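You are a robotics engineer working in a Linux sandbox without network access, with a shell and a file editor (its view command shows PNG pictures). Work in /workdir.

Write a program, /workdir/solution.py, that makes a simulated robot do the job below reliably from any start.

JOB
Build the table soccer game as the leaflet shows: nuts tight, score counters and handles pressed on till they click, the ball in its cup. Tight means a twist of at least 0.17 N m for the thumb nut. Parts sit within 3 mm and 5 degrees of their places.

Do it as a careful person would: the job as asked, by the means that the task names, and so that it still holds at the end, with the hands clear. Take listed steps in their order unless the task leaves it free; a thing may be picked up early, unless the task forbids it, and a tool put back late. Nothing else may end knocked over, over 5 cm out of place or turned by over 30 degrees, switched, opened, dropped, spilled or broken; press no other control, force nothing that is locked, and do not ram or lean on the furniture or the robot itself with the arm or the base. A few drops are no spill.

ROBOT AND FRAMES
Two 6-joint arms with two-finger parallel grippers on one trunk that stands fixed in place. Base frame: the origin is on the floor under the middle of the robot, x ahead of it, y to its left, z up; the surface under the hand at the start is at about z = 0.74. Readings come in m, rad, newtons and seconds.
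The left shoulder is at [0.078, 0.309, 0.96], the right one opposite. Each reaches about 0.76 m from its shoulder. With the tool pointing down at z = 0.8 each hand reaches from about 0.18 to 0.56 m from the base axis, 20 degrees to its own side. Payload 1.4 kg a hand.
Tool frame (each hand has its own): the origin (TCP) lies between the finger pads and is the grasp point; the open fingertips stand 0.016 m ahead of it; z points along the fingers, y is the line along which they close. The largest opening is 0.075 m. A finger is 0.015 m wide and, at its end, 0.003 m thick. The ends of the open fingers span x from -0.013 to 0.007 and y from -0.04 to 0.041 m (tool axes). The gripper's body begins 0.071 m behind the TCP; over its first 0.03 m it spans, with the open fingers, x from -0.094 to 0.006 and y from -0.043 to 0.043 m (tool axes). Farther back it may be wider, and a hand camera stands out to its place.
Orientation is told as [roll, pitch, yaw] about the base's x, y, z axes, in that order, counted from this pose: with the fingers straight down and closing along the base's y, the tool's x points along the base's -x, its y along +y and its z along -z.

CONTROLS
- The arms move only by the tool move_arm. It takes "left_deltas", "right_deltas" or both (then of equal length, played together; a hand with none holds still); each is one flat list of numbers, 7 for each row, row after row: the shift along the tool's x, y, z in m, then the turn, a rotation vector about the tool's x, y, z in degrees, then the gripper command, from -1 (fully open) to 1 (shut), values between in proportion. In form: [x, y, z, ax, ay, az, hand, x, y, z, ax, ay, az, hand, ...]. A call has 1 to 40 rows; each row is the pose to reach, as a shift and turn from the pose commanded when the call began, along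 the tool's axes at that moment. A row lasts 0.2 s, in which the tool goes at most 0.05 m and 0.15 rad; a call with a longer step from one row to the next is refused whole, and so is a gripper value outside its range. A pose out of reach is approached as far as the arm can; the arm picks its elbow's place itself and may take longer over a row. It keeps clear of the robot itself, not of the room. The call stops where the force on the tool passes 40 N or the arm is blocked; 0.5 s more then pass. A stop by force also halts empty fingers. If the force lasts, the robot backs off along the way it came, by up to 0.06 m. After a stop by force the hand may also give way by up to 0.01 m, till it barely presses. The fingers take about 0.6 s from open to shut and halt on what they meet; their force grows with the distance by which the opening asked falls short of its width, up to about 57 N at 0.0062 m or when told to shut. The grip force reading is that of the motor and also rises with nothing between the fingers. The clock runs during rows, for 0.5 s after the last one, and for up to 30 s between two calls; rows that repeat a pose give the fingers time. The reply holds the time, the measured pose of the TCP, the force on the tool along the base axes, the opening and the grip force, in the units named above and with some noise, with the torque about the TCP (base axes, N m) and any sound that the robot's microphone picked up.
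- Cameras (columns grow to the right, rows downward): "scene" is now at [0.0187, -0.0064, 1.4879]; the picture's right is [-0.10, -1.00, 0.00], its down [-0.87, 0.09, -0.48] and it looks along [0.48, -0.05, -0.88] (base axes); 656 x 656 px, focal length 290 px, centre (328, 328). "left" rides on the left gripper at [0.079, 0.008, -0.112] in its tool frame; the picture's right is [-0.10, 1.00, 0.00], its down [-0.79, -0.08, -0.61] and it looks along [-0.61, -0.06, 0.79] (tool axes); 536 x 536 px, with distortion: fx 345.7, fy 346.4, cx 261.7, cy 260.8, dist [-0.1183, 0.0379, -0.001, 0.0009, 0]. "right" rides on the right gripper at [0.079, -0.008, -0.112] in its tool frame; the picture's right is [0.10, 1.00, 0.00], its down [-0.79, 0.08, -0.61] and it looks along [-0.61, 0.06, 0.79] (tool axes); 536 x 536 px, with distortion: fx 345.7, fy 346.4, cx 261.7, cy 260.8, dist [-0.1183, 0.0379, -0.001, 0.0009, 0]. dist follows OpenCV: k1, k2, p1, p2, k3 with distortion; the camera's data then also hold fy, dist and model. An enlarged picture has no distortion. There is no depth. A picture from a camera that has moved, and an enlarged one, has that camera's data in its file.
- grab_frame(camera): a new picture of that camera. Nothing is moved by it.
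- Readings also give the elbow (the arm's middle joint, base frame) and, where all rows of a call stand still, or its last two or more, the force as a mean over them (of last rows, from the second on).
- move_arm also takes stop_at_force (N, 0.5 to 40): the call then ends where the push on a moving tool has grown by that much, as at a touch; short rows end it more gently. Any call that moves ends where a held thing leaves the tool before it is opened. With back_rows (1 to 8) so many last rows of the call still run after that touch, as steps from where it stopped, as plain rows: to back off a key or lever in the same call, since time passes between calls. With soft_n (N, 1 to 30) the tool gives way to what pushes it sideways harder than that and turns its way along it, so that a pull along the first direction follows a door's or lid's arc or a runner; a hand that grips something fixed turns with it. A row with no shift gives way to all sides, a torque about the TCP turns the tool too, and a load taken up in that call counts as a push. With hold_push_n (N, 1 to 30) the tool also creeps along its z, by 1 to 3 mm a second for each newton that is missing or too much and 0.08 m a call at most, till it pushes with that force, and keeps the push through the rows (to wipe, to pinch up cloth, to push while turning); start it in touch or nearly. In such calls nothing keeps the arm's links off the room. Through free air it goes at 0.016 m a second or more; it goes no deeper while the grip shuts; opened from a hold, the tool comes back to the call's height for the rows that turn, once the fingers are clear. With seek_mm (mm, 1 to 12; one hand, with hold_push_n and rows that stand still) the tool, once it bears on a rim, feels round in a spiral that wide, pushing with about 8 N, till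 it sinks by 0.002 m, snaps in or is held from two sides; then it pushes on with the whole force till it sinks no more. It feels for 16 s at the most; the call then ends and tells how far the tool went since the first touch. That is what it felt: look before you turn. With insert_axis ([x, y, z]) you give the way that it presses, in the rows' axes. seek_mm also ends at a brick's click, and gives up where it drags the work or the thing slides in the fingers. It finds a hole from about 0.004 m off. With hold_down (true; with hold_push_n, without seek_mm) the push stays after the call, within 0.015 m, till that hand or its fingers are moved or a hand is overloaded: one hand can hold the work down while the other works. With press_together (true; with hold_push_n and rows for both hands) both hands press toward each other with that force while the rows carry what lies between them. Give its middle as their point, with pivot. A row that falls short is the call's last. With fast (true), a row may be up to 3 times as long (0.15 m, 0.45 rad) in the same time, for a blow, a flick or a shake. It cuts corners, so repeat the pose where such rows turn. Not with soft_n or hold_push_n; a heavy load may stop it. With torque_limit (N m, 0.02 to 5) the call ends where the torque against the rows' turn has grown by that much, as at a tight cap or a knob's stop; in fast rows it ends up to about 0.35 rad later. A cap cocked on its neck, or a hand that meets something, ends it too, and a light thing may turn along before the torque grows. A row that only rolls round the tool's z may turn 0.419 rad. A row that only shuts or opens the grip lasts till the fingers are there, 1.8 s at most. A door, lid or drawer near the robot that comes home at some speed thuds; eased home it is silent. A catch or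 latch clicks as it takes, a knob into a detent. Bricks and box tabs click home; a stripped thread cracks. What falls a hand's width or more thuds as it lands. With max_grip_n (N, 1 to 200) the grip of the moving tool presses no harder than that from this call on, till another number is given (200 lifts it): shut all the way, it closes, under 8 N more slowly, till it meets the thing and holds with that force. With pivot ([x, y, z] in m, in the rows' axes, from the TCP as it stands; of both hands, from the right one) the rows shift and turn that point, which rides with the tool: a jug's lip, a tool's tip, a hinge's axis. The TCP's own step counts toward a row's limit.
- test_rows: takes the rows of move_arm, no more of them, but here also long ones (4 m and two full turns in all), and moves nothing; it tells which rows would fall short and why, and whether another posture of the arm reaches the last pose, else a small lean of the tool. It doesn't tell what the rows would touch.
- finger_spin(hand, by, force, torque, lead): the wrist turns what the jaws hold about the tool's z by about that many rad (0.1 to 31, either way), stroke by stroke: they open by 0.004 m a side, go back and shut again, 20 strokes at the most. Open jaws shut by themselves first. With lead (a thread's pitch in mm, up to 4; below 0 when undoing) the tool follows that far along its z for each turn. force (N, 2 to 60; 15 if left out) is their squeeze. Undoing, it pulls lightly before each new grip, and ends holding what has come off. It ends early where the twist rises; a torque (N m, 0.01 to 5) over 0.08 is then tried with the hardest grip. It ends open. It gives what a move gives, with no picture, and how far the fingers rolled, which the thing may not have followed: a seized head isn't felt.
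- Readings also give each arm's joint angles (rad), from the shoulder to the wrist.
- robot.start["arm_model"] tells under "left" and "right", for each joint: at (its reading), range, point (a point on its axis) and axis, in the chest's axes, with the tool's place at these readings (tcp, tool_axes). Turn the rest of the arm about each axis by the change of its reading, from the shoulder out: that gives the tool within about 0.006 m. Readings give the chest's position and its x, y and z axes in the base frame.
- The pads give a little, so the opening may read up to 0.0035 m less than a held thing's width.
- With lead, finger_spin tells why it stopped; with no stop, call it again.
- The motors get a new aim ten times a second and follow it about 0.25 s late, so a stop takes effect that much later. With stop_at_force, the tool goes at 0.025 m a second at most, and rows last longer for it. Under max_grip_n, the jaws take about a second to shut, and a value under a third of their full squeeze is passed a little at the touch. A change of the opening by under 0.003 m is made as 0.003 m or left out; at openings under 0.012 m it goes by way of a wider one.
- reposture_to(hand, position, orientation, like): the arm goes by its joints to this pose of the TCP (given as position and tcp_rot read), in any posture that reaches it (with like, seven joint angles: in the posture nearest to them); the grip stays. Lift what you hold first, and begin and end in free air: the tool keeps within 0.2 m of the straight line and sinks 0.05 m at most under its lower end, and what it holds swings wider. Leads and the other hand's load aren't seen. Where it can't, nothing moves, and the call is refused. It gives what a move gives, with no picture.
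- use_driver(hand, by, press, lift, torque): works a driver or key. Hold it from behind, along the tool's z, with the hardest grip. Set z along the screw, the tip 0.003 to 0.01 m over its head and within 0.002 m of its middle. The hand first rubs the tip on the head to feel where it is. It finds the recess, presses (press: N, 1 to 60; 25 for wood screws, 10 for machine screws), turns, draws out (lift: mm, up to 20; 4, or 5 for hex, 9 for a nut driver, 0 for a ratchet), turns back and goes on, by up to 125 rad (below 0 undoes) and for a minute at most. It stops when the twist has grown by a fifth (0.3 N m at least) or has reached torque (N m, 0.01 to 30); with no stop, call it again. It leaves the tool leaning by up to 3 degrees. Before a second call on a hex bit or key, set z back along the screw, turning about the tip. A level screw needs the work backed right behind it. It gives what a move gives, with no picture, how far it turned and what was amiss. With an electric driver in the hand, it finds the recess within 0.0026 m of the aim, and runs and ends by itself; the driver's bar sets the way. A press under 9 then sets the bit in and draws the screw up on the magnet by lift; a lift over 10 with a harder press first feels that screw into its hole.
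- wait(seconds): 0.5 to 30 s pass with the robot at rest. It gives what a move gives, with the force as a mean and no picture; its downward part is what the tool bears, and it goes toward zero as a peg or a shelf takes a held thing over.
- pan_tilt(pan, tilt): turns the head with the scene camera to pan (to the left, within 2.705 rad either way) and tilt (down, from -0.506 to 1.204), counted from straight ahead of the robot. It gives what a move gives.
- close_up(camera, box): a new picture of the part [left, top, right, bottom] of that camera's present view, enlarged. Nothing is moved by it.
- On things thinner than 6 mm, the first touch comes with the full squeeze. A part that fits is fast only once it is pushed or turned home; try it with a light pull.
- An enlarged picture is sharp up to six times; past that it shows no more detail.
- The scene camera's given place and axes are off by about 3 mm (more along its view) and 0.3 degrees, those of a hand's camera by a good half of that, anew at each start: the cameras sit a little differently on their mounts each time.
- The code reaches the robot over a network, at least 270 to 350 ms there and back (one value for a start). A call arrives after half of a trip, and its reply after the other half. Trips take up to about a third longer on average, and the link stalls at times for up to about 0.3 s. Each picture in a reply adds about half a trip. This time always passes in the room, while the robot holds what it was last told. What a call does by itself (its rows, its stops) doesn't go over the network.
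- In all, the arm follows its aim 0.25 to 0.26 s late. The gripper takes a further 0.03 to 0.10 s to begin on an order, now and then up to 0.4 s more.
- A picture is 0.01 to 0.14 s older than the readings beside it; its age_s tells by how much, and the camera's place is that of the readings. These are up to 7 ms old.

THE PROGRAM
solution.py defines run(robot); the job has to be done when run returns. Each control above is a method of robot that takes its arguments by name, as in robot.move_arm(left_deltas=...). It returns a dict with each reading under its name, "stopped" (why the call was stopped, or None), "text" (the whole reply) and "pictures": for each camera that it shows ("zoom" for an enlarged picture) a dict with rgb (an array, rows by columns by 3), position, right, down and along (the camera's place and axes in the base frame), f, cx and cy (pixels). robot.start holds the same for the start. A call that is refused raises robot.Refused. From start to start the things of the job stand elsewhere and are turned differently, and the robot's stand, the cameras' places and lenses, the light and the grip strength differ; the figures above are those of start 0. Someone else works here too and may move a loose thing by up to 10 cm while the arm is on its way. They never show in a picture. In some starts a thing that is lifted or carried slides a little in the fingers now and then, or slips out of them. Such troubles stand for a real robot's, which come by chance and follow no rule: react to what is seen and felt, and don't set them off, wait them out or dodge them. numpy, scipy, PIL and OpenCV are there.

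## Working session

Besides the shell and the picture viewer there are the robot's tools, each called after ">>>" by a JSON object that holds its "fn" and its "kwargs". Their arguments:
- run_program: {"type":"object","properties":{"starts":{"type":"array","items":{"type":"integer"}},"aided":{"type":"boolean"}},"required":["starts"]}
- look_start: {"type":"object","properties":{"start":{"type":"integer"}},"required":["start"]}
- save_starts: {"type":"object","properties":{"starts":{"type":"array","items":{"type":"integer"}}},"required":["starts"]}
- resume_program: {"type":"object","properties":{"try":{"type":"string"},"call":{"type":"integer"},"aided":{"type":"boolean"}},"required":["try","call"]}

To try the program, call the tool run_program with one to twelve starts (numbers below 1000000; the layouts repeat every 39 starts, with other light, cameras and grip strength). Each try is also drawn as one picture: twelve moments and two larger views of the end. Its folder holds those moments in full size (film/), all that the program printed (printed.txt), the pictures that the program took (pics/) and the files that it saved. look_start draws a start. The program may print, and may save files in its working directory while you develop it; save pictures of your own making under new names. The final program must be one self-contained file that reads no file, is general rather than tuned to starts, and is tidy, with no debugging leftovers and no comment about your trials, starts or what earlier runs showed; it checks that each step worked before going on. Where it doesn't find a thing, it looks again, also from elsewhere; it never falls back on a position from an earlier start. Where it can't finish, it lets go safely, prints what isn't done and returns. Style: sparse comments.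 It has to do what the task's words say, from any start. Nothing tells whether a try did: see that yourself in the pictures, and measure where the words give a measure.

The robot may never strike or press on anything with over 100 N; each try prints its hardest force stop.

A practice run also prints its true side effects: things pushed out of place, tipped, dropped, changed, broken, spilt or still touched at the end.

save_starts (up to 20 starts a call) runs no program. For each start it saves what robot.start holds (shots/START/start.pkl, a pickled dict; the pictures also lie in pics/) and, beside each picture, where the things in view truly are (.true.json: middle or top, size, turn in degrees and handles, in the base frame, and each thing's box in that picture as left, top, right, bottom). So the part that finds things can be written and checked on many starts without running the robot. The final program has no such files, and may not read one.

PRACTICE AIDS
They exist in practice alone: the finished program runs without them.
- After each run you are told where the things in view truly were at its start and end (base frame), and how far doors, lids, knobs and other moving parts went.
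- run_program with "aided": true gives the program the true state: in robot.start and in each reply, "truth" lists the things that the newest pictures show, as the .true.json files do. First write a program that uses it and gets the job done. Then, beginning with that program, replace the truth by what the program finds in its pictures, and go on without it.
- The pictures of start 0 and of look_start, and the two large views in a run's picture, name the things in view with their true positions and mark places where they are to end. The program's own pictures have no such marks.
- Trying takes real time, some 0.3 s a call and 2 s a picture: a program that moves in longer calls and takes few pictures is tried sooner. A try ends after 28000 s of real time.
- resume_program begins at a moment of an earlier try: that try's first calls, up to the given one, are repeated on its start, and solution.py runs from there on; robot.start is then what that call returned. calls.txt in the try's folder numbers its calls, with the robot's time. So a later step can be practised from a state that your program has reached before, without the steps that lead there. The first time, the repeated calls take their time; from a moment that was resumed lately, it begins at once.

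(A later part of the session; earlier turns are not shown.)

```bash
cd /workdir; cat src/a_base.py src/d_fit.py src/c_types.py
```

```text
"""Builds the table soccer game with two arms, guided by the hand cameras."""
import contextlib
import functools
import itertools

import cv2
import numpy as np
from scipy.spatial.transform import Rotation

MM = 1e-3
TABLE = 0.74
X, Y, Z = np.eye(3)
DOWN = np.diag([-1.0, 1.0, -1.0])
norm = np.linalg.norm
rad = np.radians


# ---------------------------------------------------------------- frames

def turn(w):
    return cv2.Rodrigues(np.asarray(w, float))[0]


def rotvec(R):
    return Rotation.from_matrix(R).as_rotvec()


def frame(p=(0, 0, 0), R=None):
    T = np.eye(4)
    T[:3, 3] = p
    if R is not None:
        T[:3, :3] = R
    return T


def flat(x, y, yaw, z=TABLE):
    return frame((x, y, z), turn(Z * yaw))


def inv(T):
    return frame(-T[:3, :3].T @ T[:3, 3], T[:3, :3].T)


def put(T, P):
    return np.asarray(P, float) @ T[:3, :3].T + T[:3, 3]


def shifted(T, d):
    return frame(T[:3, 3] + d, T[:3, :3])


def nudge(T, v):
    return T @ frame(v[:3], turn(v[3:]))


def gap(A, B):
    """The shift and turn, in A's axes, that lead from A to B."""
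    D = inv(A) @ B
    return np.r_[D[:3, 3], rotvec(D[:3, :3])]


def yaw_of(T):
    return np.arctan2(T[1, 0], T[0, 0])


def wrap(a):
    return (a + np.pi) % (2 * np.pi) - np.pi


def unit(v):
    return v / np.maximum(norm(v, axis=-1, keepdims=True), 1e-12)


# ---------------------------------------------------------------- fitting models to pictures

class View:
    """A picture without distortion, its camera's pose and what hides things in it.

    Its colours are scaled so that the table, seen between the known things, has one shade all over.
    """

    def __init__(self, picture, pose, screens, known, table, shade):
        self.f = picture["f"]
        self.centre = np.array([picture["cx"], picture["cy"]]) - 0.5
        self.size = np.array(picture["rgb"].shape[1::-1])
        self.pose = pose
        self.screens = [(body, inv(pose) @ T, grow) for body, T, grow in screens]
        self.open = ~self.shadow(screens)
        image = cv2.GaussianBlur(picture["rgb"].astype(np.float32), (0, 0), 0.7)
        small, free = (cv2.resize(np.float32(a), None, fx=1 / 8, fy=1 / 8, interpolation=cv2.INTER_AREA)
                       for a in (image, self.open & ~self.shadow(known)))
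        uv = np.dstack(np.meshgrid(*map(np.arange, free.shape[::-1]))) * 8 + 3.5
        likely = weight = (wood(small) * (free > 0.99) * table[cells(self.on_level(uv, TABLE))])[..., None]
        blur = min(0.005 * self.f / max(pose[2, 3] - TABLE, 0.1), 25)
        for _ in range(3):
            ground = cv2.GaussianBlur(small * weight, (0, 0), blur) + 0.005 * shade
            ground /= cv2.GaussianBlur(weight, (0, 0), blur)[..., None] + 0.005
            weight = likely * np.exp(-np.sum((np.log((small + 6) / (ground + 6)) / 0.2) ** 2, 2, keepdims=True))
        self.shade = np.float32((np.sum(small * weight, (0, 1)) + 2000 * shade) / (weight.sum() + 2000))
        self.image = np.uint8(np.clip(image * cv2.resize(WOOD / ground, tuple(self.size)) + 0.5, 0, 255))
        self.bare = bare(image, self.image)

    def pixels(self, P):
        q = put(inv(self.pose), P)
        return q[..., :2] / np.maximum(q[..., 2:], 1e-3) * self.f + self.centre

    def rays(self, uv):
        d = (np.asarray(uv, float) - self.centre) / self.f
        return np.concatenate([d, np.ones_like(d[..., :1])], -1) @ self.pose[:3, :3].T

    def on_level(self, uv, z):
        d, eye = self.rays(uv), self.pose[:3, 3]
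        return eye + d * ((z - eye[2]) / np.minimum(d[..., 2:], -1e-3))

    def shows(self, P, others=(), border=3):
        uv = self.pixels(P)
        ok = np.all((uv > border) & (uv < self.size - 1 - border), 1)
        for body, T, grow in [*((body, self.pose @ T, grow) for body, T, grow in self.screens), *others]:
            Ti = inv(T)
            if ok.any():
                ok[ok] = ~body.hides(put(Ti, P[ok]), put(Ti, self.pose[:3, 3]), grow)
        return ok

    def sample(self, uv):
        grid = np.float32(uv).reshape(len(uv), -1, 2)
        out = cv2.remap(self.image, grid, None, cv2.INTER_LINEAR, borderMode=cv2.BORDER_REPLICATE)
        return np.float32(out).reshape(uv.shape[:-1] + (-1,))

    def likeness(self, kind, T, others):
        """How well a thing's colour or net shows, about 1 if it does; and how much of the thing can be seen."""
        P = put(T, kind.dots)
        shown = self.shows(P, others + [(kind.body, T, 0)] * (kind is CASE))
        nets = [self.netting(T @ face, pitch, [*others, (kind.body, T, 0)]) for face, pitch in NETS if kind is GOAL]
        if any(nets):
            return min(max(nets) / 0.7, 1.15) ** 3, shown.mean()
        colours = self.sample(self.pixels(P))[shown]
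        tinted = np.maximum(kind.patches[0][0](colours), 0.6 * glare(colours))
        return min((tinted.sum() + 5) / (shown.sum() + 10) / 0.7, 1), shown.mean()

    def netting(self, face, pitch, others):
        """How closely a face matches a net of eight by five holes with this pitch; 0 if it cannot be seen."""
        eye, half = put(inv(face), self.pose[:3, 3]), 2.5 * pitch[1] + 4.5
        uv = np.dstack(np.meshgrid(np.arange(-31, 31.1, 0.5), np.arange(-half, half + 0.1, 0.5)))
        P = put(face, np.pad(uv.reshape(-1, 2), [(0, 0), (0, 1)]) * MM)
        if eye[2] < 0.3 * norm(eye) or self.shows(P[::7] + face[:3, 2] * 0.0005, others).mean() < 0.5:
            return 0.0
        grey = np.log(self.sample(self.pixels(P).reshape(uv.shape)).mean(2) + 8)
        holes = np.all((np.abs(uv) < np.multiply(pitch, (4, 2.5))) & (np.abs((uv / pitch + [0, 0.5]) % 1 - 0.5) < 0.41), 2)
        pattern = cv2.GaussianBlur(np.float32(~holes), (0, 0), 0.6 + 2.2 * norm(eye) / self.f / MM)
        grey, pattern = (a - cv2.GaussianBlur(a, (0, 0), 5) for a in (grey, pattern))
        return max(cv2.matchTemplate(grey, pattern[5:-5, 5:-5], cv2.TM_CCOEFF_NORMED).max(), 0.01)

    def shadow(self, bodies):
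        """Which pixels are covered by these bodies, each grown by its margin."""
        mask = np.zeros(self.size[::-1], np.uint8)
        for body, T, grow in bodies:
            for solid in body.solids:
                q = put(inv(self.pose) @ T, solid.reshape(-1, 3))
                if q[:, 2].max() > 0.02:
                    uv = np.clip(q[:, :2] / np.maximum(q[:, 2:], 0.02) * self.f + self.centre, -3000, 3000)
                    hull = cv2.convexHull(np.int32(uv * 8))
                    cv2.fillConvexPoly(mask, hull, 1, shift=3)
                    if grow > 0:
                        width = 2 * grow * self.f / max(q[:, 2].mean(), 0.05)
                        cv2.polylines(mask, [hull], True, 1, int(width) + 1, shift=3)
        return mask > 0

    def from_above(self, values, level):
        """Pixel values laid out on the table's grid, as if they lay at this height."""
        lens = np.array([[self.f, 0, self.centre[0]], [0, self.f, self.centre[1]], [0, 0, 1]])
        grid = np.array([[0, CELL, CORNER[0]], [CELL, 0, CORNER[1]], [0, 0, TABLE + level], [0, 0, 1]])
        H = lens @ inv(self.pose)[:3] @ grid
        return cv2.warpPerspective(np.float32(values), H, GRID[::-1], flags=cv2.INTER_LINEAR | cv2.WARP_INVERSE_MAP)

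    def sharpness(self, P):
        """How well points on the table show: about 1 from straight above at 0.3 m, 0 if behind or far."""
        d = np.float32(P - self.pose[:3, 3])
        far = norm(d, axis=-1)
        return (d @ self.pose[:3, 2] > 0.03) * (d[..., 2] / far) ** 2 * (0.3 / np.maximum(far, 0.2)) ** 2 * (far < 0.65)


def edge_samples(view, body, T, others):
    """Visible edge samples: index, pixel, outward normal, outline flag, pixels per step of the body."""
    i, rim = body.seen(put(inv(T), view.pose[:3, 3]))
    ok = view.shows(put(T, body.p[i]), others)
    i, rim = i[ok], rim[ok]
    C = inv(view.pose) @ T
    q, d = put(C, body.p[i]), body.dir[i] @ C[:3, :3].T
    along = d[:, :2] - q[:, :2] / q[:, 2:] * d[:, 2:]
    n = unit(along)[:, ::-1] * [1, -1]
    g = np.c_[n, -np.sum(n * q[:, :2], 1) / q[:, 2]] * (view.f / q[:, 2:]) @ C[:3, :3]
    side = np.where(np.sum(g * (body.n1[i] + body.n2[i]), 1) < 0, -1, 1)[:, None]
    n, g = n * side, g * side
    span = norm(along, axis=1) * body.length[i] * view.f / q[:, 2]
    uv = q[:, :2] / q[:, 2:] * view.f + view.centre
    return i, uv, n, rim, np.c_[g, np.cross(body.p[i], g)], np.minimum(span / 6, 1)


def edge_candidates(view, uv, n, stripe, rim, reach, tint, trust):
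    """The likeliest edge places along each normal, and their strengths from 0 to 1."""
    s = np.arange(-reach - 4, reach + 5)
    grid = uv[:, None, None] + s[:, None, None] * n[:, None, None] + \
        np.array([-1.5, 0, 1.5])[:, None] * (n[:, ::-1] * [1, -1])[:, None, None]
    patch = view.sample(grid)
    line = patch.mean(2)
    across = norm(patch[:, 4:-4, 2] - patch[:, 4:-4, 0], axis=-1) / 1.5
    strength = norm(line[:, 5:-3] - line[:, 3:-5], axis=-1)
    if stripe.any():
        pale = line[stripe].min(2)
        strength[stripe] = 1.5 * (2 * pale[:, 4:-4] - pale[:, 7:-1] - pale[:, 1:-7]
                                  - np.abs(pale[:, 7:-1] - pale[:, 1:-7]) * 0.7)
    mid, before, after = strength[:, 1:-1], strength[:, :-2], strength[:, 2:]
    place = s[5:-5] + np.clip(0.5 * (before - after) / np.minimum(before + after - 2 * mid, -1e-3), -0.5, 0.5)
    net = np.maximum(mid - across[:, 1:-1] - 5, 0) * ((mid >= before) & (mid > after))
    power = net / (net + 25)
    if tint is not None:
        own = tint(line)
        inner, outer = own[:, 3:-7], own[:, 7:-3]
        power *= np.where(rim[:, None], (trust + (1 - trust) * inner) * (1 - 0.7 * outer), 0.5 * np.maximum(inner, outer))
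    best = np.argsort(-power, 1)[:, :5]
    return np.take_along_axis(place, best, 1), np.take_along_axis(power, best, 1)


class Fit:
    def __init__(self, pose, score=0.0, count=0.0, spread=None):
        self.pose, self.score, self.edges, self.count, self.shown = pose, score, score, count, 0.0
        self.spread = np.eye(6) if spread is None else spread


def loose(mm, degrees):
    """A covariance of shifts and turns about a body's own axes."""
    return np.diag(np.r_[np.ones(3) * mm * MM, rad(np.ones(3) * degrees)] ** 2 + 1e-12)


def resting(T, mm, degrees, height=1.5, tilt=0.6):
    """The covariance of a body at T that may have slid and spun on the table."""
    R = np.kron(np.eye(2), T[:3, :3])
    return R.T @ loose([mm, mm, height], [tilt, tilt, degrees]) @ R


def fit(views, body, T0, spread, others=(), tint=None, trust=0.0, rounds=3):
    """The pose near T0 at which the body's edges best meet those in the pictures.

    With a tint, an outline that lacks it on its inner side counts only by the share given as trust.
    """
    root = np.linalg.cholesky(spread + 1e-14 * np.eye(6))
    rng = np.random.default_rng(1)
    z = np.zeros(6)
    for k in range(rounds):
        T, found = nudge(T0, root @ z), []
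        for view in views:
            i, uv, n, rim, J, weight = edge_samples(view, body, T, others)
            if len(i) < 6:
                continue
            J = J @ root
            reach = int(np.clip(2.5 * np.percentile(norm(J, axis=1), 80) + 3, 6, 48)) if k == 0 else 7
            weight = weight * np.where(body.kind[i] == 2, 2, 1)
            found.append((J, weight, *edge_candidates(view, uv, n, body.kind[i] == 2, rim, reach, tint, trust)))
        if not found:
            return Fit(T0, spread=spread)
        J, weight, place, power = (np.concatenate(a) for a in zip(*found))
        place = place + (J @ z)[:, None]

        def match(zs, blur):
            d = place - (zs @ J.T)[..., None]
            return power * np.exp(-0.5 * (d / blur) ** 2), d

        def merit(zs, blur):
            return match(zs, blur)[0].max(-1) @ weight - 0.5 * np.sum(zs ** 2, -1)

        def settle(z, blurs):
            for blur in blurs:
                like, d = match(z, blur)
                like = like / (like.sum(1, keepdims=True) + 0.15) * (weight * 0.5 / blur ** 2)[:, None]
                H = J.T @ (J * like.sum(1)[:, None]) + np.eye(6)
                z = z + np.linalg.solve(H, J.T @ np.sum(like * d, 1) - z)
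            return z, H

        if k == 0:
            wide = np.clip(np.median(norm(J, axis=1)) / 3, 1.5, 5)
            zs = np.r_[[z], rng.normal(size=(250, 6)) * 1.1]
            zs = np.r_[[z], zs[np.argsort(-merit(zs, wide))[:5]]]
            zs = np.array([settle(s, np.geomspace(wide, 1, 9))[0] for s in zs])
            z = zs[np.argmax(merit(zs, 1.2))]
        z, H = settle(z, (1.5, 1.0, 0.8, 0.7, 0.7))
    hit = np.minimum(match(z, 1.2)[0].max(1) / 0.4, 1)
    return Fit(nudge(T0, root @ z), hit @ weight / weight.sum(), hit @ weight, root @ np.linalg.inv(H) @ root.T)


# ---------------------------------------------------------------- kinds of things

CELL, CORNER, GRID = 0.0025, np.array([0.1, -0.7]), (300, 570)
CELLS = np.stack(np.meshgrid(*map(np.arange, GRID), indexing="ij"), -1) * CELL + CORNER
GROUND = np.dstack([CELLS, np.full(GRID, TABLE)])
HALF = {axis: turn(np.pi * v) for axis, v in zip("xyz", (X, Y, Z))}


TILTS = (-45, -35, -25, -15, -7, 0, 7, 15, 22, 28, 33, 37)


def grasps(point, across, width, bite=4.0, cost=0.0, down=-Z, tilts=TILTS):
    """Tool poses in a body's frame that pinch it at a point, leaning away from the camera by each tilt."""
    found = []
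    for y, tilt in itertools.product((across, -across), rad(tilts)):
        R = np.transpose([np.cross(y, down), y, down]) @ turn(Y * tilt)
        tip = np.array([-5 - 7 * np.clip(tilt / 0.5, -1, 1), 0, 16])
        sink = bite - (7 - abs(tip[0] + 5)) * abs(np.sin(tilt))
        found.append((frame((np.array(point) + down * sink - R @ tip) * MM, R), width * MM, cost + 1.5 * (tilt > 0.6)))
    return found


def all_round(width, bite):
    return [g for a in range(0, 180, 15) for g in grasps((0, 0, 0), turn(Z * rad(a))[:, 0], width, bite, tilts=(*TILTS, 40))]


class Kind:
    """A body, its coloured patches, the ways it can lie and be gripped, and the turns that leave it the same."""

    def __init__(self, name, body, patches, rests=((0, 0, 0),), twins=(), yaws=24, grips=(), squeeze=30, poises=((0, 0, 0),)):
        self.name, self.body, self.yaws, self.squeeze = name, body, yaws, squeeze
        self.patches = [(tint, body.solids if solids is None else [s * MM for s in solids]) for tint, solids in patches]
        self.tint = self.patches[0][0] if patches[0][1] is None else None
        self.paint = body if self.tint else Body(patches[0][1], step=100)
        mixes = [np.random.default_rng(0).dirichlet(np.full(s.size // 3, 6 / s.size), 200 // len(self.patches[0][1]))
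                 @ s.reshape(-1, 3) for s in self.patches[0][1]]
        self.dots = np.concatenate(mixes)
        self.twins = [np.eye(4)] + [frame(R=R) for R in twins]
        self.rests, self.poises = ([frame(Z * -(body.corners @ turn(rad(w))[2]).min(), turn(rad(w))) for w in turns]
                                   for turns in (rests, poises))
        self.radius = norm(body.corners, axis=1).max()
        grips = [g for g in grips if hand_at(round(g[1] / MM) + 1).distance(put(inv(g[0]), body.p)).min() > 0]
        self.grasps, self.widths, self.costs = (np.array([g[i] for g in grips]) for i in range(3))

    def settled(self, T):
        """The nearest pose in which it lies on the table."""
        rest = max((rest @ S for rest in self.rests for S in self.twins), key=lambda rest: rest[2, :3] @ T[2, :3])
        R = T[:3, :3] @ rest[:3, :3].T
        return flat(*T[:2, 3], np.arctan2(R[1, 0] - R[0, 1], R[0, 0] + R[1, 1])) @ rest

    def headings(self, rest):
        up = self.rests[rest][2, :3]
        repeats = sum(np.allclose(S[:3, :3] @ up, up) for S in self.twins)
        return np.arange(max(self.yaws // repeats, 1)) * 2 * np.pi / self.yaws

    @functools.lru_cache(600)
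    def stencils(self, rest, yaw):
        """For each colour: its height, and weights that favour it on the body and not beside it."""
        T, half, result = flat(0, 0, yaw, 0) @ self.rests[rest], int(self.radius / CELL) + 5, []
        for tint, solids in self.patches:
            mask, solids = np.zeros((2 * half + 1,) * 2, np.uint8), [put(T, s.reshape(-1, 3)) for s in solids]
            for s in solids:
                cv2.fillConvexPoly(mask, cv2.convexHull(np.int32((s[:, 1::-1] / CELL + half) * 8)), 1, shift=3)
            band = cv2.dilate(mask, np.ones((7, 7))) - cv2.dilate(mask, np.ones((3, 3)))
            level = 0.75 * np.median([s[:, 2].max() for s in solids]) + 0.25 * min(s[:, 2].min() for s in solids)
            result.append((tint, round(level / 0.005) * 0.005, np.float32(mask / mask.sum() - 0.8 * band / band.sum()) / len(self.patches)))
        return result


def rod_kind(team, men):
    painted, plain = rod_solids(men)
    grips = [g for y in MEN[men] for g in grasps((0, y, 0), X, 10, 4, abs(y - 10) / 100)]
    grips += [g for y in np.convolve(MEN[men], [0.5, 0.5], "valid") for down in (X, -X) for g in grasps((0, y, 0), Z, 6, 3.5, 0.5, down)]
    return Kind(f"{team.__name__} {'attack' if men == 3 else 'defense'} rod", Body(painted + plain),
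                [(team, painted)], [(0, 86, 0), (0, -86, 0), (0, 0, 0)], yaws=120, grips=grips)


def counter_kind(team):
    painted, plain = counter_solids()
    grips = grasps((0, 0, 6), X, 13.8, 3.5)
    grips += [g for y in (-33, 0, 33) for g in grasps((0, y, 11.8), Z, 23.7, 4, abs(y) / 100, X)]
    for T, width, cost in grasps((0, 0, 0), Y, 70.8, 0, 1.5, X, (-45, -38, -30, 30, 38, 45)):
        tips = put(T, np.array([(-12, 0, 16), (2, 0, 16)]) * MM)
        if T[2, 2] < 0:
            grips.append((shifted(T, [5.3 * MM - tips[:, 0].max(), 0, 11.8 * MM - tips[:, 2].min()]), width, cost))
    body = Body(painted + plain, [e for y in (42, -42) for z in (-0.1, 9.9) for e in circle(3.1, (0, y, z))], step=3)
    return Kind(f"{team.__name__} score counter", body, [(team, painted)], [(0, 90, 0), (0, 0, 0)], [HALF["z"]], 48, grips, 50,
                [(0, lean, 0) for lean in (0, 90, 12, 20, 27)])


def goal_kind():
    """Besides the grip that sets it in, it has some on its side walls, clear of the flanges, that can right it."""
    grips = grasps((0, 0, 12), X, 30, 6)
    for side, lean in itertools.product((1, -1), rad(range(0, 181, 15))):
        for T, width, cost in grasps((0, 0, 0), Y, 60, 0, 1.5, -turn(Y * lean * side)[:, 2], [0]):
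            tips = put(T, np.array([(-12, 0, 16), (2, 0, 16)]) * MM)
            grips.append((shifted(T, [side * (3.5 * MM - (side * tips[:, 0]).min()), 0, 0.003 * np.cos(lean) - tips[:, 2].mean()]), width, cost))
    rests = [(0, 0, 0), (0, 90, 0), (0, -90, 0), (180, 0, 0)]
    return Kind("goal", goal_body(), [(white, None)], rests, grips=grips, squeeze=20, poises=rests[:1] + rests[:3])


def rack_kinds():
    walls = mirrored(slotted_wall(90, RACKED, 42, 49), 1) + mirrored([box(31, 40, -83, 83, 0, 7)], 0)
    rods = [[[s + [x, 0, 45] for s in group] for group in rod_solids(men)] for x, men in zip(RACKED, (3, 2, 2, 3))]
    full = Body(walls + [s for rod in rods for group in rod for s in group], step=5)
    patches = [(blue, rods[0][0] + rods[1][0]), (red, rods[2][0] + rods[3][0])]
    return Kind("rack", Body(walls), patches), Kind("rack", full, patches, yaws=60)


RACKED = (-67.5, -22.5, 22.5, 67.5)
SPUN = [turn(Z * rad(a)) for a in range(15, 360, 15)]
RACK, FULL_RACK = rack_kinds()
PITCH = [box(-98, 98, -42, 42, 14.1, 14.4)] + mirrored([box(-138, 138, 42, 83, 14.1, 14.4)], 1)
CASE = Kind("case", case_body(), [(green, PITCH), (red, [box(-132, -100, -39, 39, 13, 14)]),
                                  (blue, [box(100, 132, -39, 39, 13, 14)])], yaws=60, squeeze=57,
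            grips=[g for x, y, z in itertools.product((-67, 0, 67), (-89, 89), (34, 52))
                   for g in grasps((x, y, z), Y, 15, 8, abs(x) / 200 + (z - 34) / 30, tilts=TILTS[2:-3])])
GOAL = goal_kind()
RODS = [rod_kind(blue, 3), rod_kind(blue, 2), rod_kind(red, 2), rod_kind(red, 3)]
RAIL = Kind("side rail", Body([box(-150, 150, -9, 9, -6, 6)],
                              [e for x in (132, -132) for z in (6.05, -6.05) for e in circle(3.7, (x, 0, z))]),
            [(brown, None)], twins=HALF.values(), yaws=90, squeeze=57,
            grips=[(G, width, (x / 130) ** 2 + 1.5 * (x * G[0, 0] < 40))
                   for x in (-100, -68, -34, 0, 34, 68, 100) for G, width, _ in grasps((x, 0, 0), Y, 18, 4)])
NUT = Kind("thumb nut", Body([lathe([(-6, 11.6), (-5, 12.3), (4.5, 12.3), (6, 11)], sides=24)],
                             circle(3.35, (0, 0, 6.05)) + circle(3.35, (0, 0, -6.05)), step=2),
           [(dark, None)], twins=SPUN, yaws=1, grips=all_round(24.6, 3.5))
RING = Kind("ring", Body([lathe([(-5, 16.5), (5, 16.5)], sides=24)], circle(8, (0, 0, 5.05)), step=2), [(dark, None)], yaws=1)
HANDLE = Kind("handle", Body([lathe([(-31, 8.6), (-27.7, 10.84), (27.7, 10.84), (31, 8.6)], axis=1, sides=8)],
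                             circle(3.1, (0, -31.05, 0), 1), step=2),
              [(dark, None)], squeeze=57, grips=grasps((0, 0, 0), X, 20, 7) + grasps((0, 0, 0), Y, 62, 7, 0.6))
COUNTERS = [counter_kind(red), counter_kind(blue)]
BALL = Kind("ball", Body([sphere(11.1, (0, 0, 0), 24)], step=2), [(orange, None)], twins=SPUN, yaws=1,
            grips=all_round(22, 4.5), squeeze=15)
LOOSE = {GOAL: 2, RAIL: 2, HANDLE: 4, NUT: 4, RING: 1, BALL: 1, COUNTERS[0]: 1, COUNTERS[1]: 1}
```

```bash
cd /workdir; cat src/e_arm.py src/i_plan.py
```

```text
# ---------------------------------------------------------------- moving an arm

STIFFNESS = np.array([80.0, 80.0, 80.0, 10.0, 10.0, 10.0])
FRICTION = rad([[0.28, 0.6, 0.55, 0.3, 0.3, 0.3], [-0.28, -0.9, -0.6, -0.4, -0.3, -0.3]])
SAG = rad([0, 0.05, 0.05, 0.38, 0.38, 0.38])
FLEX = 0.066
USUAL = np.r_[np.zeros(13), rad(-0.85), -0.002, -0.002]
RUN_UP = rad([0.7, 1.0, 1.0, 1.0, 1.0, 1.0])
OPEN = 0.075
TIGHT = 0.28
PAD = np.array([-0.005, 0, 0.012])
LIMB = Body([box(-45, 300, -50, 50, -50, 80)], step=100)


class Trouble(Exception):
    pass


def divided(aims, limit):
    """The arms' commands, with more put in wherever a row would be longer than the limit allows."""
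    paths, counts = {arm: [arm.aim, *path] for arm, path in aims.items()}, 1
    for arm, path in paths.items():
        poses = [links(arm.side, q)[2] for q in path]
        steps = np.array([gap(a, b) for a, b in zip(poses, poses[1:])]).reshape(-1, 2, 3)
        counts = np.maximum(counts, np.ceil((norm(steps, axis=2) / limit).max(1)).astype(int))
    return {arm: [q for a, b, n in zip(path, path[1:], counts) for q in np.linspace(a, b, n + 1)[1:]] for arm, path in paths.items()}


def drive(aims, **options):
    """Plays joint commands on one or both arms. False if the move was cut short."""
    aims = divided(aims, np.array([0.047, 0.14]) * (3 if options.get("fast") else 1))
    for i in range(0, len(next(iter(aims.values()))), 40):
        rows = {arm.side + "_deltas": arm.rows(path[i:i + 40]) for arm, path in aims.items()}
        robot = next(iter(aims)).robot
        try:
            reply = robot.move_arm(**rows, **options)
        except robot.Refused as refusal:
            raise Trouble(f"a move was refused: {refusal}")
        short = "out of reach" in reply["text"]
        for arm, path in aims.items():
            arm.read(reply)
            arm.aim = path[i:i + 40][-1]
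            if reply["stopped"] or short:
                arm.aim, arm.exact = arm.q, False
        if reply["stopped"] or short:
            return False
    return True


def camera_pose(picture):
    u, _, v = np.linalg.svd(np.array([picture["right"], picture["down"], picture["along"]]).T)
    return frame(picture["position"], u @ v)


class Arm:
    """One arm. Poses are true ones; q holds joint readings, and aim the joint angles last commanded.

    errors: six joint offsets, the camera's shift and turn, the base's tilt and height, the wrist's offset.
    """

    def __init__(self, robot, side):
        self.robot, self.side = robot, side
        self.errors = USUAL
        self.friction = FRICTION.copy()
        self.opening, self.shade, self.clicks = OPEN, WOOD, 0
        self.lens = robot.start["pictures"][side]
        self.read(robot.start)
        self.aim, self.exact = self.q, False
        self.mount = inv(links(side, self.q)[2]) @ camera_pose(self.lens)

    def read(self, reply):
        R = Rotation.from_euler("xyz", reply[self.side + "_tcp_rot"]).as_matrix() @ DOWN
        self.q = joints(self.side, frame(reply[self.side + "_position"], R))
        self.width = reply[self.side + "_grip_width"]
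        self.reply = reply
        self.clicks += any(sound in str(reply.get("heard")) for sound in ("snap", "click"))

    def bend(self, q):
        return self.errors[:6] + SAG * weight_torques(*links(self.side, q))

    @property
    def footing(self):
        return frame(BASE[self.side] + Z * self.errors[14], turn([*self.errors[12:14], 0])) @ frame(-BASE[self.side])

    def pose_at(self, q):
        axes, _, T = links(self.side, q + self.bend(q))
        return self.footing @ shifted(T, axes[4] * self.errors[15])

    def reading_for(self, T):
        T = inv(self.footing) @ T
        axes = links(self.side, joints(self.side, T))[0]
        q = joints(self.side, shifted(T, -axes[4] * self.errors[15]))
        return q - self.bend(q - self.errors[:6])

    def slack(self, T):
        """How far the nearest joint stays from its limit, in rad."""
        q = joints(self.side, inv(self.footing) @ T)
        straight = q[..., 2] - BEND - max(self.errors[2], 0)
        q = q - self.errors[:6]
        room = np.minimum(q - LOW, HIGH - q)
        room[..., 2] = np.minimum(0.4 * (straight - 0.4), HIGH[2] - q[..., 2])
        return room.min(-1)

    def spacing(self, T, opening=OPEN):
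        """How far the hand stays from the arm's own mount, as the robot reckons it, up to 0.05 m."""
        opening, result = np.broadcast_to(opening, T.shape[:-2]), np.full(T.shape[:-2], 0.05)
        near = T[..., 0, 3] < 0.4
        if near.any():
            result[near] = spacing(self.side, joints(self.side, inv(self.footing) @ T[near]) - self.errors[:6], opening[near])
        return np.minimum(result, 0.05)

    def handy(self, T, slack, opening=OPEN):
        return (self.slack(T) > slack) & (self.spacing(T, opening) > 0.012)

    @property
    def pose(self):
        return self.pose_at(self.q)

    @property
    def strained(self):
        """The pose while it presses: the links then give, too."""
        return self.pose_at(self.q - FLEX * (self.aim - self.q))

    @property
    def eye(self):
        return nudge(self.mount, self.errors[6:12])

    @property
    def hand(self):
        return hand_at(round(self.width / MM))

    def paced(self, path, pace=1.0):
        """Rows along a joint path that start and end gently."""
        path = [q for a, b in zip(path, path[1:]) for q in np.linspace(a, b, int(np.abs(b - a).max() / 0.2) + 1, False)] + [path[-1]]
        poses = [links(self.side, q)[2] for q in path]
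        steps = np.array([gap(a, b) for a, b in zip(poses, poses[1:])])
        cost = np.max([norm(steps[:, :3], axis=1) / 0.04, norm(steps[:, 3:], axis=1) / 0.115,
                       np.abs(np.diff(path, axis=0)).max(1) / 0.16], 0)
        s = np.r_[0, np.cumsum(cost / pace + 1e-9)]
        for n in itertools.count(2):
            speed = np.minimum(1, np.minimum(np.arange(1, n + 1) * 0.45, (np.arange(n, 0, -1) - 0.55) * 0.4))
            if speed.sum() >= s[-1]:
                at = np.cumsum(speed) * s[-1] / speed.sum()
                return list(np.array([np.interp(at, s, joint) for joint in np.transpose(path)]).T)

    def line(self, A, B, pace=1.0):
        step = np.r_[B[:3, 3] - A[:3, 3], rotvec(A[:3, :3].T @ B[:3, :3])]
        n = 2 + int(norm(step[:3]) / 0.02 + norm(step[3:]) / 0.1)
        return self.paced([self.reading_for(frame(A[:3, 3] + t * step[:3], A[:3, :3] @ turn(t * step[3:])))
                           for t in np.linspace(0, 1, n)], pace)

    def leading(self, path):
        """Commands that run ahead of a path by what friction holds each joint back."""
        last, ahead, aims = self.q, np.clip(self.aim - self.q, *self.friction[::-1] * 1.3), []
        for q in path:
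            moving = np.abs(q - last) > rad(0.04)
            ahead = np.where(moving, np.where(q > last, *self.friction), ahead)
            last = np.where(moving, q, last)
            aims.append(last + ahead)
        return aims

    def rows(self, aims):
        start = links(self.side, self.aim)[2]
        steps = np.array([gap(start, links(self.side, q)[2]) for q in aims])
        grip = np.full(len(aims), np.clip(1 - 2 * self.opening / OPEN, -1, 1))
        return np.c_[steps[:, :3], np.degrees(steps[:, 3:]), grip].ravel().tolist()

    def send(self, aims, **options):
        return drive({self: aims}, **options)

    def anchor(self):
        """Makes the commanded pose known again after a move that was cut short."""
        T = links(self.side, self.q)[2]
        try:
            reply = self.robot.reposture_to(
                hand=self.side, position=T[:3, 3].tolist(), like=self.reply[self.side + "_joint angles"],
                orientation=Rotation.from_matrix(T[:3, :3] @ DOWN).as_euler("xyz").tolist())
        except self.robot.Refused:
            return
        self.aim, self.exact = self.q, True
        self.read(reply)

    def effort(self, q, force):
        """How far the commands must lie beyond a posture for the fingertips to exert this force."""
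        axes, at, T = links(self.side, q + self.bend(q))
        return np.sum(np.cross(put(T, PAD) - at, force) * axes, 1) / STIFFNESS

    def strength(self, T, way):
        """The hardest push along a way whose commands stay within what the arm accepts."""
        q = self.reading_for(T)
        start, effort = links(self.side, q)[2], self.effort(q, way)
        lag = gap(start, links(self.side, q + effort)[2])
        for force in min(0.096 / norm(lag[:3]), 0.38 / norm(lag[3:]), 40) * np.array([1, 0.85, 0.7, 0.5]):
            aim = q + effort * force
            if min((aim - LOW).min(), (HIGH - aim).min(), aim[2] - BEND - 0.1) > 0.02 and spacing(self.side, aim[None], OPEN) > 0.01:
                return force
        return 0.0

    def follow(self, path, rest=1, free=True, **options):
        before = ([self.q] * 3 + path)[-4]
        aims = self.leading(path)
        done = self.send(aims + aims[-1:] * rest, **options)
        if done and free and rest:
            slid = path[-1] - before
            for way, sign in enumerate((1, -1)):
                seen = (sign * slid > rad(0.15)) & (sign * slid < rad(2.5))
                lag = FRICTION[way] + np.clip(self.aim - self.q - FRICTION[way], -rad(0.6), rad(0.6))
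                self.friction[way] += 0.3 * seen * (lag - self.friction[way])
        return done

    def ramp(self, aim, rows=3, **options):
        """Shifts the commands evenly, in at least so many rows."""
        rows = max(rows, int(np.abs(aim - self.aim).max() / 0.04) + 1)
        return self.send(list(np.linspace(self.aim, aim, rows + 1)[1:]), **options)

    def relax(self):
        self.ramp(self.q, 2)

    def glide(self, T, pace=1.0, **options):
        return self.follow(self.line(self.pose, T, pace), **options)

    def peck(self, T, way, depth=0.0, back=0.009):
        """Draws back and comes up to a pose along a line, and on by a depth. Every joint comes from the
        same side each time, so that friction repeats itself."""
        steps = np.r_[np.linspace(-back, -0.002, 6), np.arange(-0.0005, depth, 0.0015), depth]
        path = np.array([self.reading_for(shifted(T, way * s)) for s in steps])
        run = path[5] - path[0]
        extra = np.where(run < -rad(0.1), -1, 1) * np.maximum(RUN_UP - np.abs(run), 0)
        path -= np.outer(np.clip(1 - np.arange(len(path)) / 5, 0, 1) ** 1.3, extra)
        clear = self.pose
        clear = shifted(clear, way * min((T[:3, 3] - clear[:3, 3]) @ way - back, 0))
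        lead_in = self.paced([self.q, self.reading_for(clear), path[0]], 0.3)
        return self.follow(lead_in + list(path), 2, free=False)

    def grip(self, opening, **options):
        self.opening = opening
        return self.send([self.aim], **options)

    def shut(self, **options):
        """Closes the fingers, and waits till they stand still."""
        self.opening = 0
        self.send([(self.aim + self.q) / 2], **options)
        for _ in range(4):
            before = self.width
            self.send([self.aim])
            if before - self.width < MM:
                return

    def holding(self):
        self.shut()
        return self.width > 0.002

    def bear(self, path, force):
        """Commands that follow a path while the fingertips exert a force."""
        return [aim + self.effort(q, force) for aim, q in zip(self.leading(path), path)]

    def twist(self, path, push, lags):
        """Grips a nut, turns it along a path and lets go. Gives the twist that a firm try met, and whether the grip slipped.

        A nut that runs freely is turned on with a light grip, which gives way before the work would turn.
        """
        self.shut(max_grip_n=57)
        width, twist, held = self.width, 0.0, 0.02 < self.width < 0.028
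        for at in range(2, 10 * held, 2):
            aims = self.bear(path[at - 1:at + 1], push)
            held = self.send(aims + aims[-1:] * 2) and self.width > width - 0.002
            lag = np.degrees(self.q - self.aim)[5]
            twist = held * rad(lag - min(np.median(lags), 1.2)) * STIFFNESS[5]
            log("    try", at, "lag %.2f twist %.2f width %.1f" % (lag, twist, self.width * 1000), self.reply[self.side + "_grasp_force"], self.reply[self.side + "_ft_torque"])
            if held and twist < 0.1:
                lags.append(lag)
                self.send(self.bear(self.paced(path[at:], 1.6), push), fast=True, max_grip_n=18, torque_limit=0.4)
                log("    run lag %.2f width %.1f" % (np.degrees(self.q - self.aim)[5], self.width * 1000), self.reply[self.side + "_grasp_force"], self.reply[self.side + "_ft_torque"])
            if not 0.1 <= twist <= TIGHT:
                break
        self.relax()
        self.grip(0.042)
        if not self.exact:
            self.anchor()
        return twist, not held

    def lifted(self, T, rise):
        """This pose raised, and drawn in or pushed out as far as the arm's reach and its column demand."""
        T = shifted(T, Z * rise)
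        for _ in range(25):
            q, outward = self.reading_for(T), unit((put(T, -HAND) - BASE[self.side]) * [1, 1, 0])
            if self.spacing(T, max(self.opening, self.width)) < 0.007:
                T = shifted(T, (outward + X) * 0.002)
            elif q[2] - BEND < 0.42 or q[3] > HIGH[3] - 0.02:
                T = shifted(T, outward * -0.004)
            else:
                break
        return T

    def shaft(self, low, high):
        """The postures on the way up from one pose to another."""
        rises = np.arange(0.02, high[2, 3] - low[2, 3] - 0.01, 0.02)
        return [self.reading_for(T) for T in (low, *(self.lifted(low, rise) for rise in rises), high)]

    def bulk(self):
        """The bodies that make up this arm where it stands."""
        axes, at, T = links(self.side, self.q + self.bend(self.q))
        limbs = [frame(a, np.transpose([unit(b - a), axes[1], np.cross(unit(b - a), axes[1])]))
                 for a, b in (at[1:3], at[2:4])]
        return [(self.hand, T, 8 * MM)] + [(LIMB, L, 8 * MM) for L in limbs]

    def snap(self, points=None, margin=12):
        """An enlarged picture that takes in these points, or the whole view."""
        lens, size = self.lens, len(self.lens["rgb"])
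        middle, half = np.full(2, size / 2), size / 2
        if points is not None:
            q = put(inv(self.pose @ self.eye), points)
            xy = np.clip(q[:, :2] / np.maximum(q[:, 2:], 0.01), -1, 1)
            r2 = np.sum(xy ** 2, 1, keepdims=True)
            uv = xy * (1 + lens["dist"][0] * r2 + lens["dist"][1] * r2 ** 2) * lens["f"] + [lens["cx"], lens["cy"]]
            low, high = np.clip(uv.min(0) - margin, 0, size), np.clip(uv.max(0) + margin, 0, size)
            half = max((high - low).max() / 2, size / 10)
            middle = np.clip((low + high) / 2, half, size - half)
        box = np.clip(np.r_[middle - half, middle + half], 0, size).round().tolist()
        picture = self.robot.close_up(camera=self.side, box=box)["pictures"]["zoom"]
        self.q = joints(self.side, camera_pose(picture) @ inv(self.mount))
        return picture

    def viewpoints(self, target, distance, slants=(0, 15, 30, 45, 55), yaws=range(-180, 180, 15)):
        """Tool poses from which the camera sees a point clear of the fingers, the handiest first."""
        ray = np.array([-np.sin(rad(18)), 0, np.cos(rad(18))])
        R = np.array([turn(Z * rad(yaw)) @ turn(Y * rad(18 - slant)) @ DOWN for slant in slants for yaw in yaws])
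        T = np.tile(np.eye(4), (len(R), 1, 1))
        T[:, :3, :3], T[:, :3, 3] = R, target - R @ (ray * distance + self.mount[:3, 3])
        cost = norm((joints(self.side, T) - self.q) * [1.5, 1, 1, 1, 1, 1], axis=1)
        cost += np.repeat(slants, len(yaws)) / 25
        T = T[np.argsort(cost)]
        return T[self.handy(T, 0.08)]
# ---------------------------------------------------------------- choosing grips and stopovers

class Hop:
    """One carry: the hand, its pose on the thing, the openings at either end, and where the thing goes.

    stop counts among the stopovers and is negative at the end of the way; cost is that of the whole way.
    """

    def __init__(self, arm, grasp, width, openings, pose, stop, cost):
        self.arm, self.grasp, self.width, self.openings = arm, grasp, width, openings
        self.pose, self.stop, self.cost = pose, stop, cost


def tilt_of(T):
    return np.degrees(np.arccos(np.clip(-T[..., 2, 2], -1, 1)))


def efforts(arms, kind, poses):
    """For each pose of a thing, and each arm and grip in turn: how awkward that is, or inf."""
    costs = np.full((len(poses), len(arms), len(kind.grasps)), np.inf, np.float32)
    lowest = np.array([put(G, hand_at(round(width / MM) + 6).corners) for G, width in zip(kind.grasps, kind.widths)])
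    attitudes, group = np.unique(np.round(poses[:, 2], 4) + 0.0, axis=0, return_inverse=True)
    for k, up in enumerate(attitudes):
        askew = np.abs(kind.grasps[:, :3, 1] @ up[:3])
        usable = np.flatnonzero((askew < 0.3) & ((lowest @ up[:3]).min(1) + up[3] > TABLE + 1.2 * MM))
        rows = np.flatnonzero(group.ravel() == k)
        for part in np.array_split(rows, 1 + len(rows) * len(usable) // 30000):
            W = poses[part, None] @ kind.grasps[usable]
            for a, arm in enumerate(arms):
                slack = arm.slack(W)
                cost = kind.costs[usable] + 40 * askew[usable] ** 2 + (tilt_of(W) / 35) ** 2 + 1.2 * np.exp(-np.maximum(slack, 0) / 0.07)
                reached, spare = slack > 0.035, np.zeros(slack.shape)
                openings = np.broadcast_to(np.minimum(kind.widths[usable] + 0.016, OPEN), slack.shape)[reached]
                spare[reached] = np.minimum(*(arm.spacing(frame(Z * rise) @ W[reached], openings) for rise in (0, 0.03)))
                costs[part[:, None], a, usable] = np.where(spare > 0.002, cost + 10 * np.exp(-np.abs(spare) / 0.005), np.inf)
    return costs.reshape(len(poses), -1)


def widest(room, W, width):
    """The opening with which the hand fits round a thing here, and what the lack of space and earlier misses cost."""
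    for margin, cost in ((16, 0), (10, 0.4), (6, 1)):
        opening = min(round(width / MM) + margin, 75)
        clear = room.around(hand_at(opening), W)
        if clear > 1.5 * MM and room.over(hand_at(opening), W) > 1.5 * MM:
            return opening * MM, cost + 0.5 * (clear < 4 * MM) + 1.2 * room.missed(W)
    return None, np.inf


def route(arms, room, thing, ends, stops=None, there=None):
    """The first carry on the easiest way to one of the ends, or None.

    ends: poses and their costs. stops: poses to set it down in on the way, those it then lies in, and their costs.
    Costs are given for each pose, or for each pose and grip. there: the room at the ends, if it differs.
    """
    kind, count = thing.kind, len(ends[0])
    stops = stops or (np.zeros((0, 4, 4)), np.zeros((0, 4, 4)), np.zeros(0))
    start = thing.pose if thing.base else kind.settled(thing.pose)
    if not thing.base and kind is not CASE and room.over(kind.body, start) < min(room.around(kind.body, start) - 2 * MM, MM):
        return None
    places = np.r_[[start], stops[1]], np.r_[ends[0], stops[0]]
    take, give = costs = [efforts(arms, kind, poses) for poses in places]
    give.T[:, :count] += np.transpose(ends[1])
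    give.T[:, count:] += np.transpose(stops[2])
    finals, openings = places[1][:count, None] @ kind.grasps, {}
    for _ in range(1000):
        value = np.r_[np.zeros(count), np.full(len(stops[2]), np.inf)].astype(np.float32)
        for _ in range(5 if len(stops[2]) else 1):
            onward = give + value[:, None]
            total = take + onward.min(0) + 2
            value[count:] = total[1:].min(1)
        if np.isinf(total[0].min()):
            return None
        chain, at = [], 0
        while not chain or at > 0:
            grip = total[at].argmin()
            to = onward[:, grip].argmin()
            chain += [(0, at, grip), (1, to, grip)]
            at = to - count + 1
        worse = 0
        for key in chain:
            if key not in openings:
                side, node, grip = key
                g = grip % len(kind.grasps)
                W = places[side][node] @ kind.grasps[g]
                opening, extra = widest(side and there or room, W, kind.widths[g])
                alike = np.argwhere(np.abs(finals - W).max((2, 3)) < 1e-6) if side and node < count else [(node, g)]
                for (n, g), a in itertools.product(alike, range(len(arms))):
                    openings[side, n, a * len(kind.grasps) + g] = opening
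                    costs[side][n, a * len(kind.grasps) + g] += extra
                worse += extra
        if not worse:
            _, to, grip = chain[1]
            a, g = divmod(grip, len(kind.grasps))
            log("route", kind.name, len(chain) // 2, "hops", round(float(total[0].min()), 1), arms[a].side, len(openings), "checks", places[1][to][:2, 3] * 1000,
                "tilts", tilt_of(start @ kind.grasps[g]).round(), tilt_of(places[1][to] @ kind.grasps[g]).round())
            return Hop(arms[a], kind.grasps[g], kind.widths[g], [openings[key] for key in chain[:2]], places[1][to], to - count, total[0].min())


def free_spots(kind, taken):
    """Ways to set a thing down clear of the taken cells: as placed, as it then lies, and how cramped."""
    space, rng = distance_from(taken), np.random.default_rng(0)
    P = GROUND[48:190:6, 70:440:6].reshape(-1, 3)
    P = P[space[cells(P)] > 0.015]
    outline = kind.body.p[::max(len(kind.body.p) // 60, 1)]
    placed = np.array([flat(0, 0, rad(yaw), 0) @ poise for yaw in range(0, 360, 15) for poise in kind.poises])
    lying = np.array([shifted(kind.settled(T), -Z * TABLE) for T in placed])
    way, at = rng.integers(len(placed), size=20000), rng.integers(len(P), size=20000)
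    clear = space[cells(np.array([put(T, outline) for T in lying])[way] + P[at, None])].min(1)
    best = np.argsort(-np.minimum(clear, 0.04) - 0.025 * rng.random(len(clear)))[:160000 // len(kind.grasps)]
    best = best[clear[best] > 0.012]
    placed, lying = placed[way[best]], lying[way[best]]
    placed[:, :3, 3] += P[at[best]]
    lying[:, :3, 3] += P[at[best]]
    return placed, lying, np.maximum(0.04 - clear[best], 0) * 40 + 3 * norm(placed[:, 2, :3] - lying[:, 2, :3], axis=1)


def touching(point, way, attitudes):
    """The poses, with these attitudes, in which the tip of the shut fingers meets a face that looks against the way."""
    corners = box(-12, 2, -3, 3, 16, 16)[0] * MM @ np.transpose(attitudes, (0, 2, 1))
    depths = corners @ way
    deepest = depths.max(1, keepdims=True)
    weights = np.exp((depths - deepest) / 0.002)
    contact = np.sum(corners * weights[..., None], 1) / weights.sum(1, keepdims=True)
    poses = np.tile(np.eye(4), (len(attitudes), 1, 1))
    poses[:, :3, :3], poses[:, :3, 3] = attitudes, point - contact - way * (deepest - contact @ way[:, None])
    return poses


def leaning(toward, swings, tilts):
    """Attitudes of the tool that point down and toward a level direction, at every roll."""
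    return [turn(Z * swing) @ turn(np.cross(toward, Z) * tilt) @ turn(Z * roll) @ DOWN
            for tilt in rad(tilts) for swing in rad(swings) for roll in rad(range(0, 360, 15))]


def underside(poses, body):
    return (poses[..., 2, :3] @ body.corners.T).min(-1) + poses[..., 2, 3] - TABLE


def poke(arm, room, point, way):
    """The pose in which shut fingers can push hardest on a face that looks against the way, and how hard."""
    hand = hand_at(0)
    if abs(way[2]) > 0.5:
        attitudes = leaning(X, range(0, 360, 60), (1, 8, 15))
    else:
        attitudes = leaning(way, (-25, -12, 0, 12, 25), (42, 50, 58, 66, 75))
    poses = touching(point, way, attitudes)
    poses = poses[arm.handy(poses, 0.08) & (underside(poses, hand) > 0.02)]
    for force, T in sorted(((arm.strength(T, way), T) for T in poses), key=lambda offer: -offer[0] - 5 * (offer[1][:3, 2] @ way)):
        back = shifted(T, -0.02 * way)
        if arm.slack(back) > 0.05 and min(room.around(hand, shifted(T, -0.004 * way)), room.around(hand, back)) > 0.0025:
            return T, force
    return None, 0.0


def stroke(arms, room, centre):
    """The arm that can turn a nut farthest clockwise in one grip, and its poses about the nut's middle."""
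    best = 1, None, None
    for arm, tilt in itertools.product(arms, (0, -7, 7, -14, 14, 21, 28, 33)):
        grasp = grasps((0, 0, 0), Y, 24.6, 1.5, tilts=[tilt])[0][0]
        poses = np.array([frame(R=turn(-Z * a)) @ grasp for a in rad(range(0, 360, 6))])
        W = frame(centre) @ poses
        fine = arm.handy(W, 0.06) & arm.handy(frame(Z * 0.015) @ W, 0.02)
        if rad(6 * fine.sum() - 2 * abs(tilt)) > best[0]:
            fine[fine] = [room.around(hand_at(42), T) > 0.002 for T in W[fine]]
            order = np.roll(np.arange(len(fine)), -fine.argmin())
            for run in np.split(order, np.flatnonzero(~fine[order])):
                best = max(best, (rad(6 * len(run) - 2 * abs(tilt)), arm, poses[run[1:]]), key=lambda offer: offer[0])
    return best[1:]


def tow(arms, room, thing, fixed, taken):
    """A way to drag a thing under shut fingers to where it is easier to grip: the arm, its pose and the shift.

    The thing keeps off the fixed cells, and if it can off the taken ones.
    """
    kind, T, hand = thing.kind, thing.kind.settled(thing.pose), hand_at(0)
    shifts = np.array([turn(Z * a)[:, 0] * far for a in rad(range(0, 360, 12)) for far in np.arange(0.03, 0.22, 0.02)])
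    ends = np.array([shifted(T, d) for d in shifts])
    swept = cells(put(T, kind.body.p[::max(len(kind.body.p) // 80, 1)]) + np.linspace(0.15, 1, 12)[:, None, None, None] * shifts[:, None])
    clear = distance_from(taken)[swept].min(2)
    beyond = np.maximum(REACH[cells(ends[:, :3, 3])] - 0.52, 0)
    costs = np.minimum(efforts(arms, kind, ends).min(1), 5 if REACH[cells(T[:3, 3])] > 0.5 else 100) + 15 * beyond + 6 * norm(shifts, axis=1)
    costs += 50 * np.maximum(0.03 * min(1 + thing.doubts, 3) - clear[-1], 0) + 6 * np.mean(clear < 0.004, 0) + 100 * fixed[swept].any((0, 2))
    long = kind.body.high * np.eye(3)[kind.body.high.argmax()]
    middle = put(T, (kind.body.low + kind.body.high) / 2)
    middle[2] = put(T, kind.body.corners)[:, 2].max()
    offers = []
    for arm, share in itertools.product(arms, (0, -0.4, 0.4, -0.8, 0.8) if long.max() > 0.025 else (0,)):
        point = middle + T[:3, :3] @ long * share * [1, 1, 0]
        toward = -X if point[0] < 0.22 else unit((point - BASE[arm.side]) * [1, 1, 0])
        poses = touching(point + 0.002 * toward, -Z, leaning(toward, (-30, -15, 0, 15, 30), range(15, 68, 6)))
        for W in poses[arm.handy(poses, 0.03, 0) & arm.handy(frame(Z * 0.03) @ poses, -1, 0) & (underside(poses, hand) > middle[2] - TABLE - 0.003)]:
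            offers.append((1.5 * abs(share) + tilt_of(W) / 40 + 0.03 / arm.slack(W) + room.missed(W), arm, W))
    offers = (offer for offer in sorted(offers, key=lambda offer: offer[0]) if room.around(hand, offer[2]) > 0.004 < room.over(hand, offer[2]))
    best = 50, None
    for extra, arm, W in itertools.islice(offers, 60):
        for i in np.argsort(costs)[:40]:
            end = shifted(W, shifts[i])
            if costs[i] + extra < best[0] and arm.handy(end, 0.05, 0) and all(
                    room.around(hand, shifted(W, shifts[i] * t)) > 0.003 for t in (1, 0.75, 0.5, 0.25)) and room.over(hand, end) > 0.003:
                best = costs[i] + extra, (arm, W, shifts[i])
    return best[1]
```

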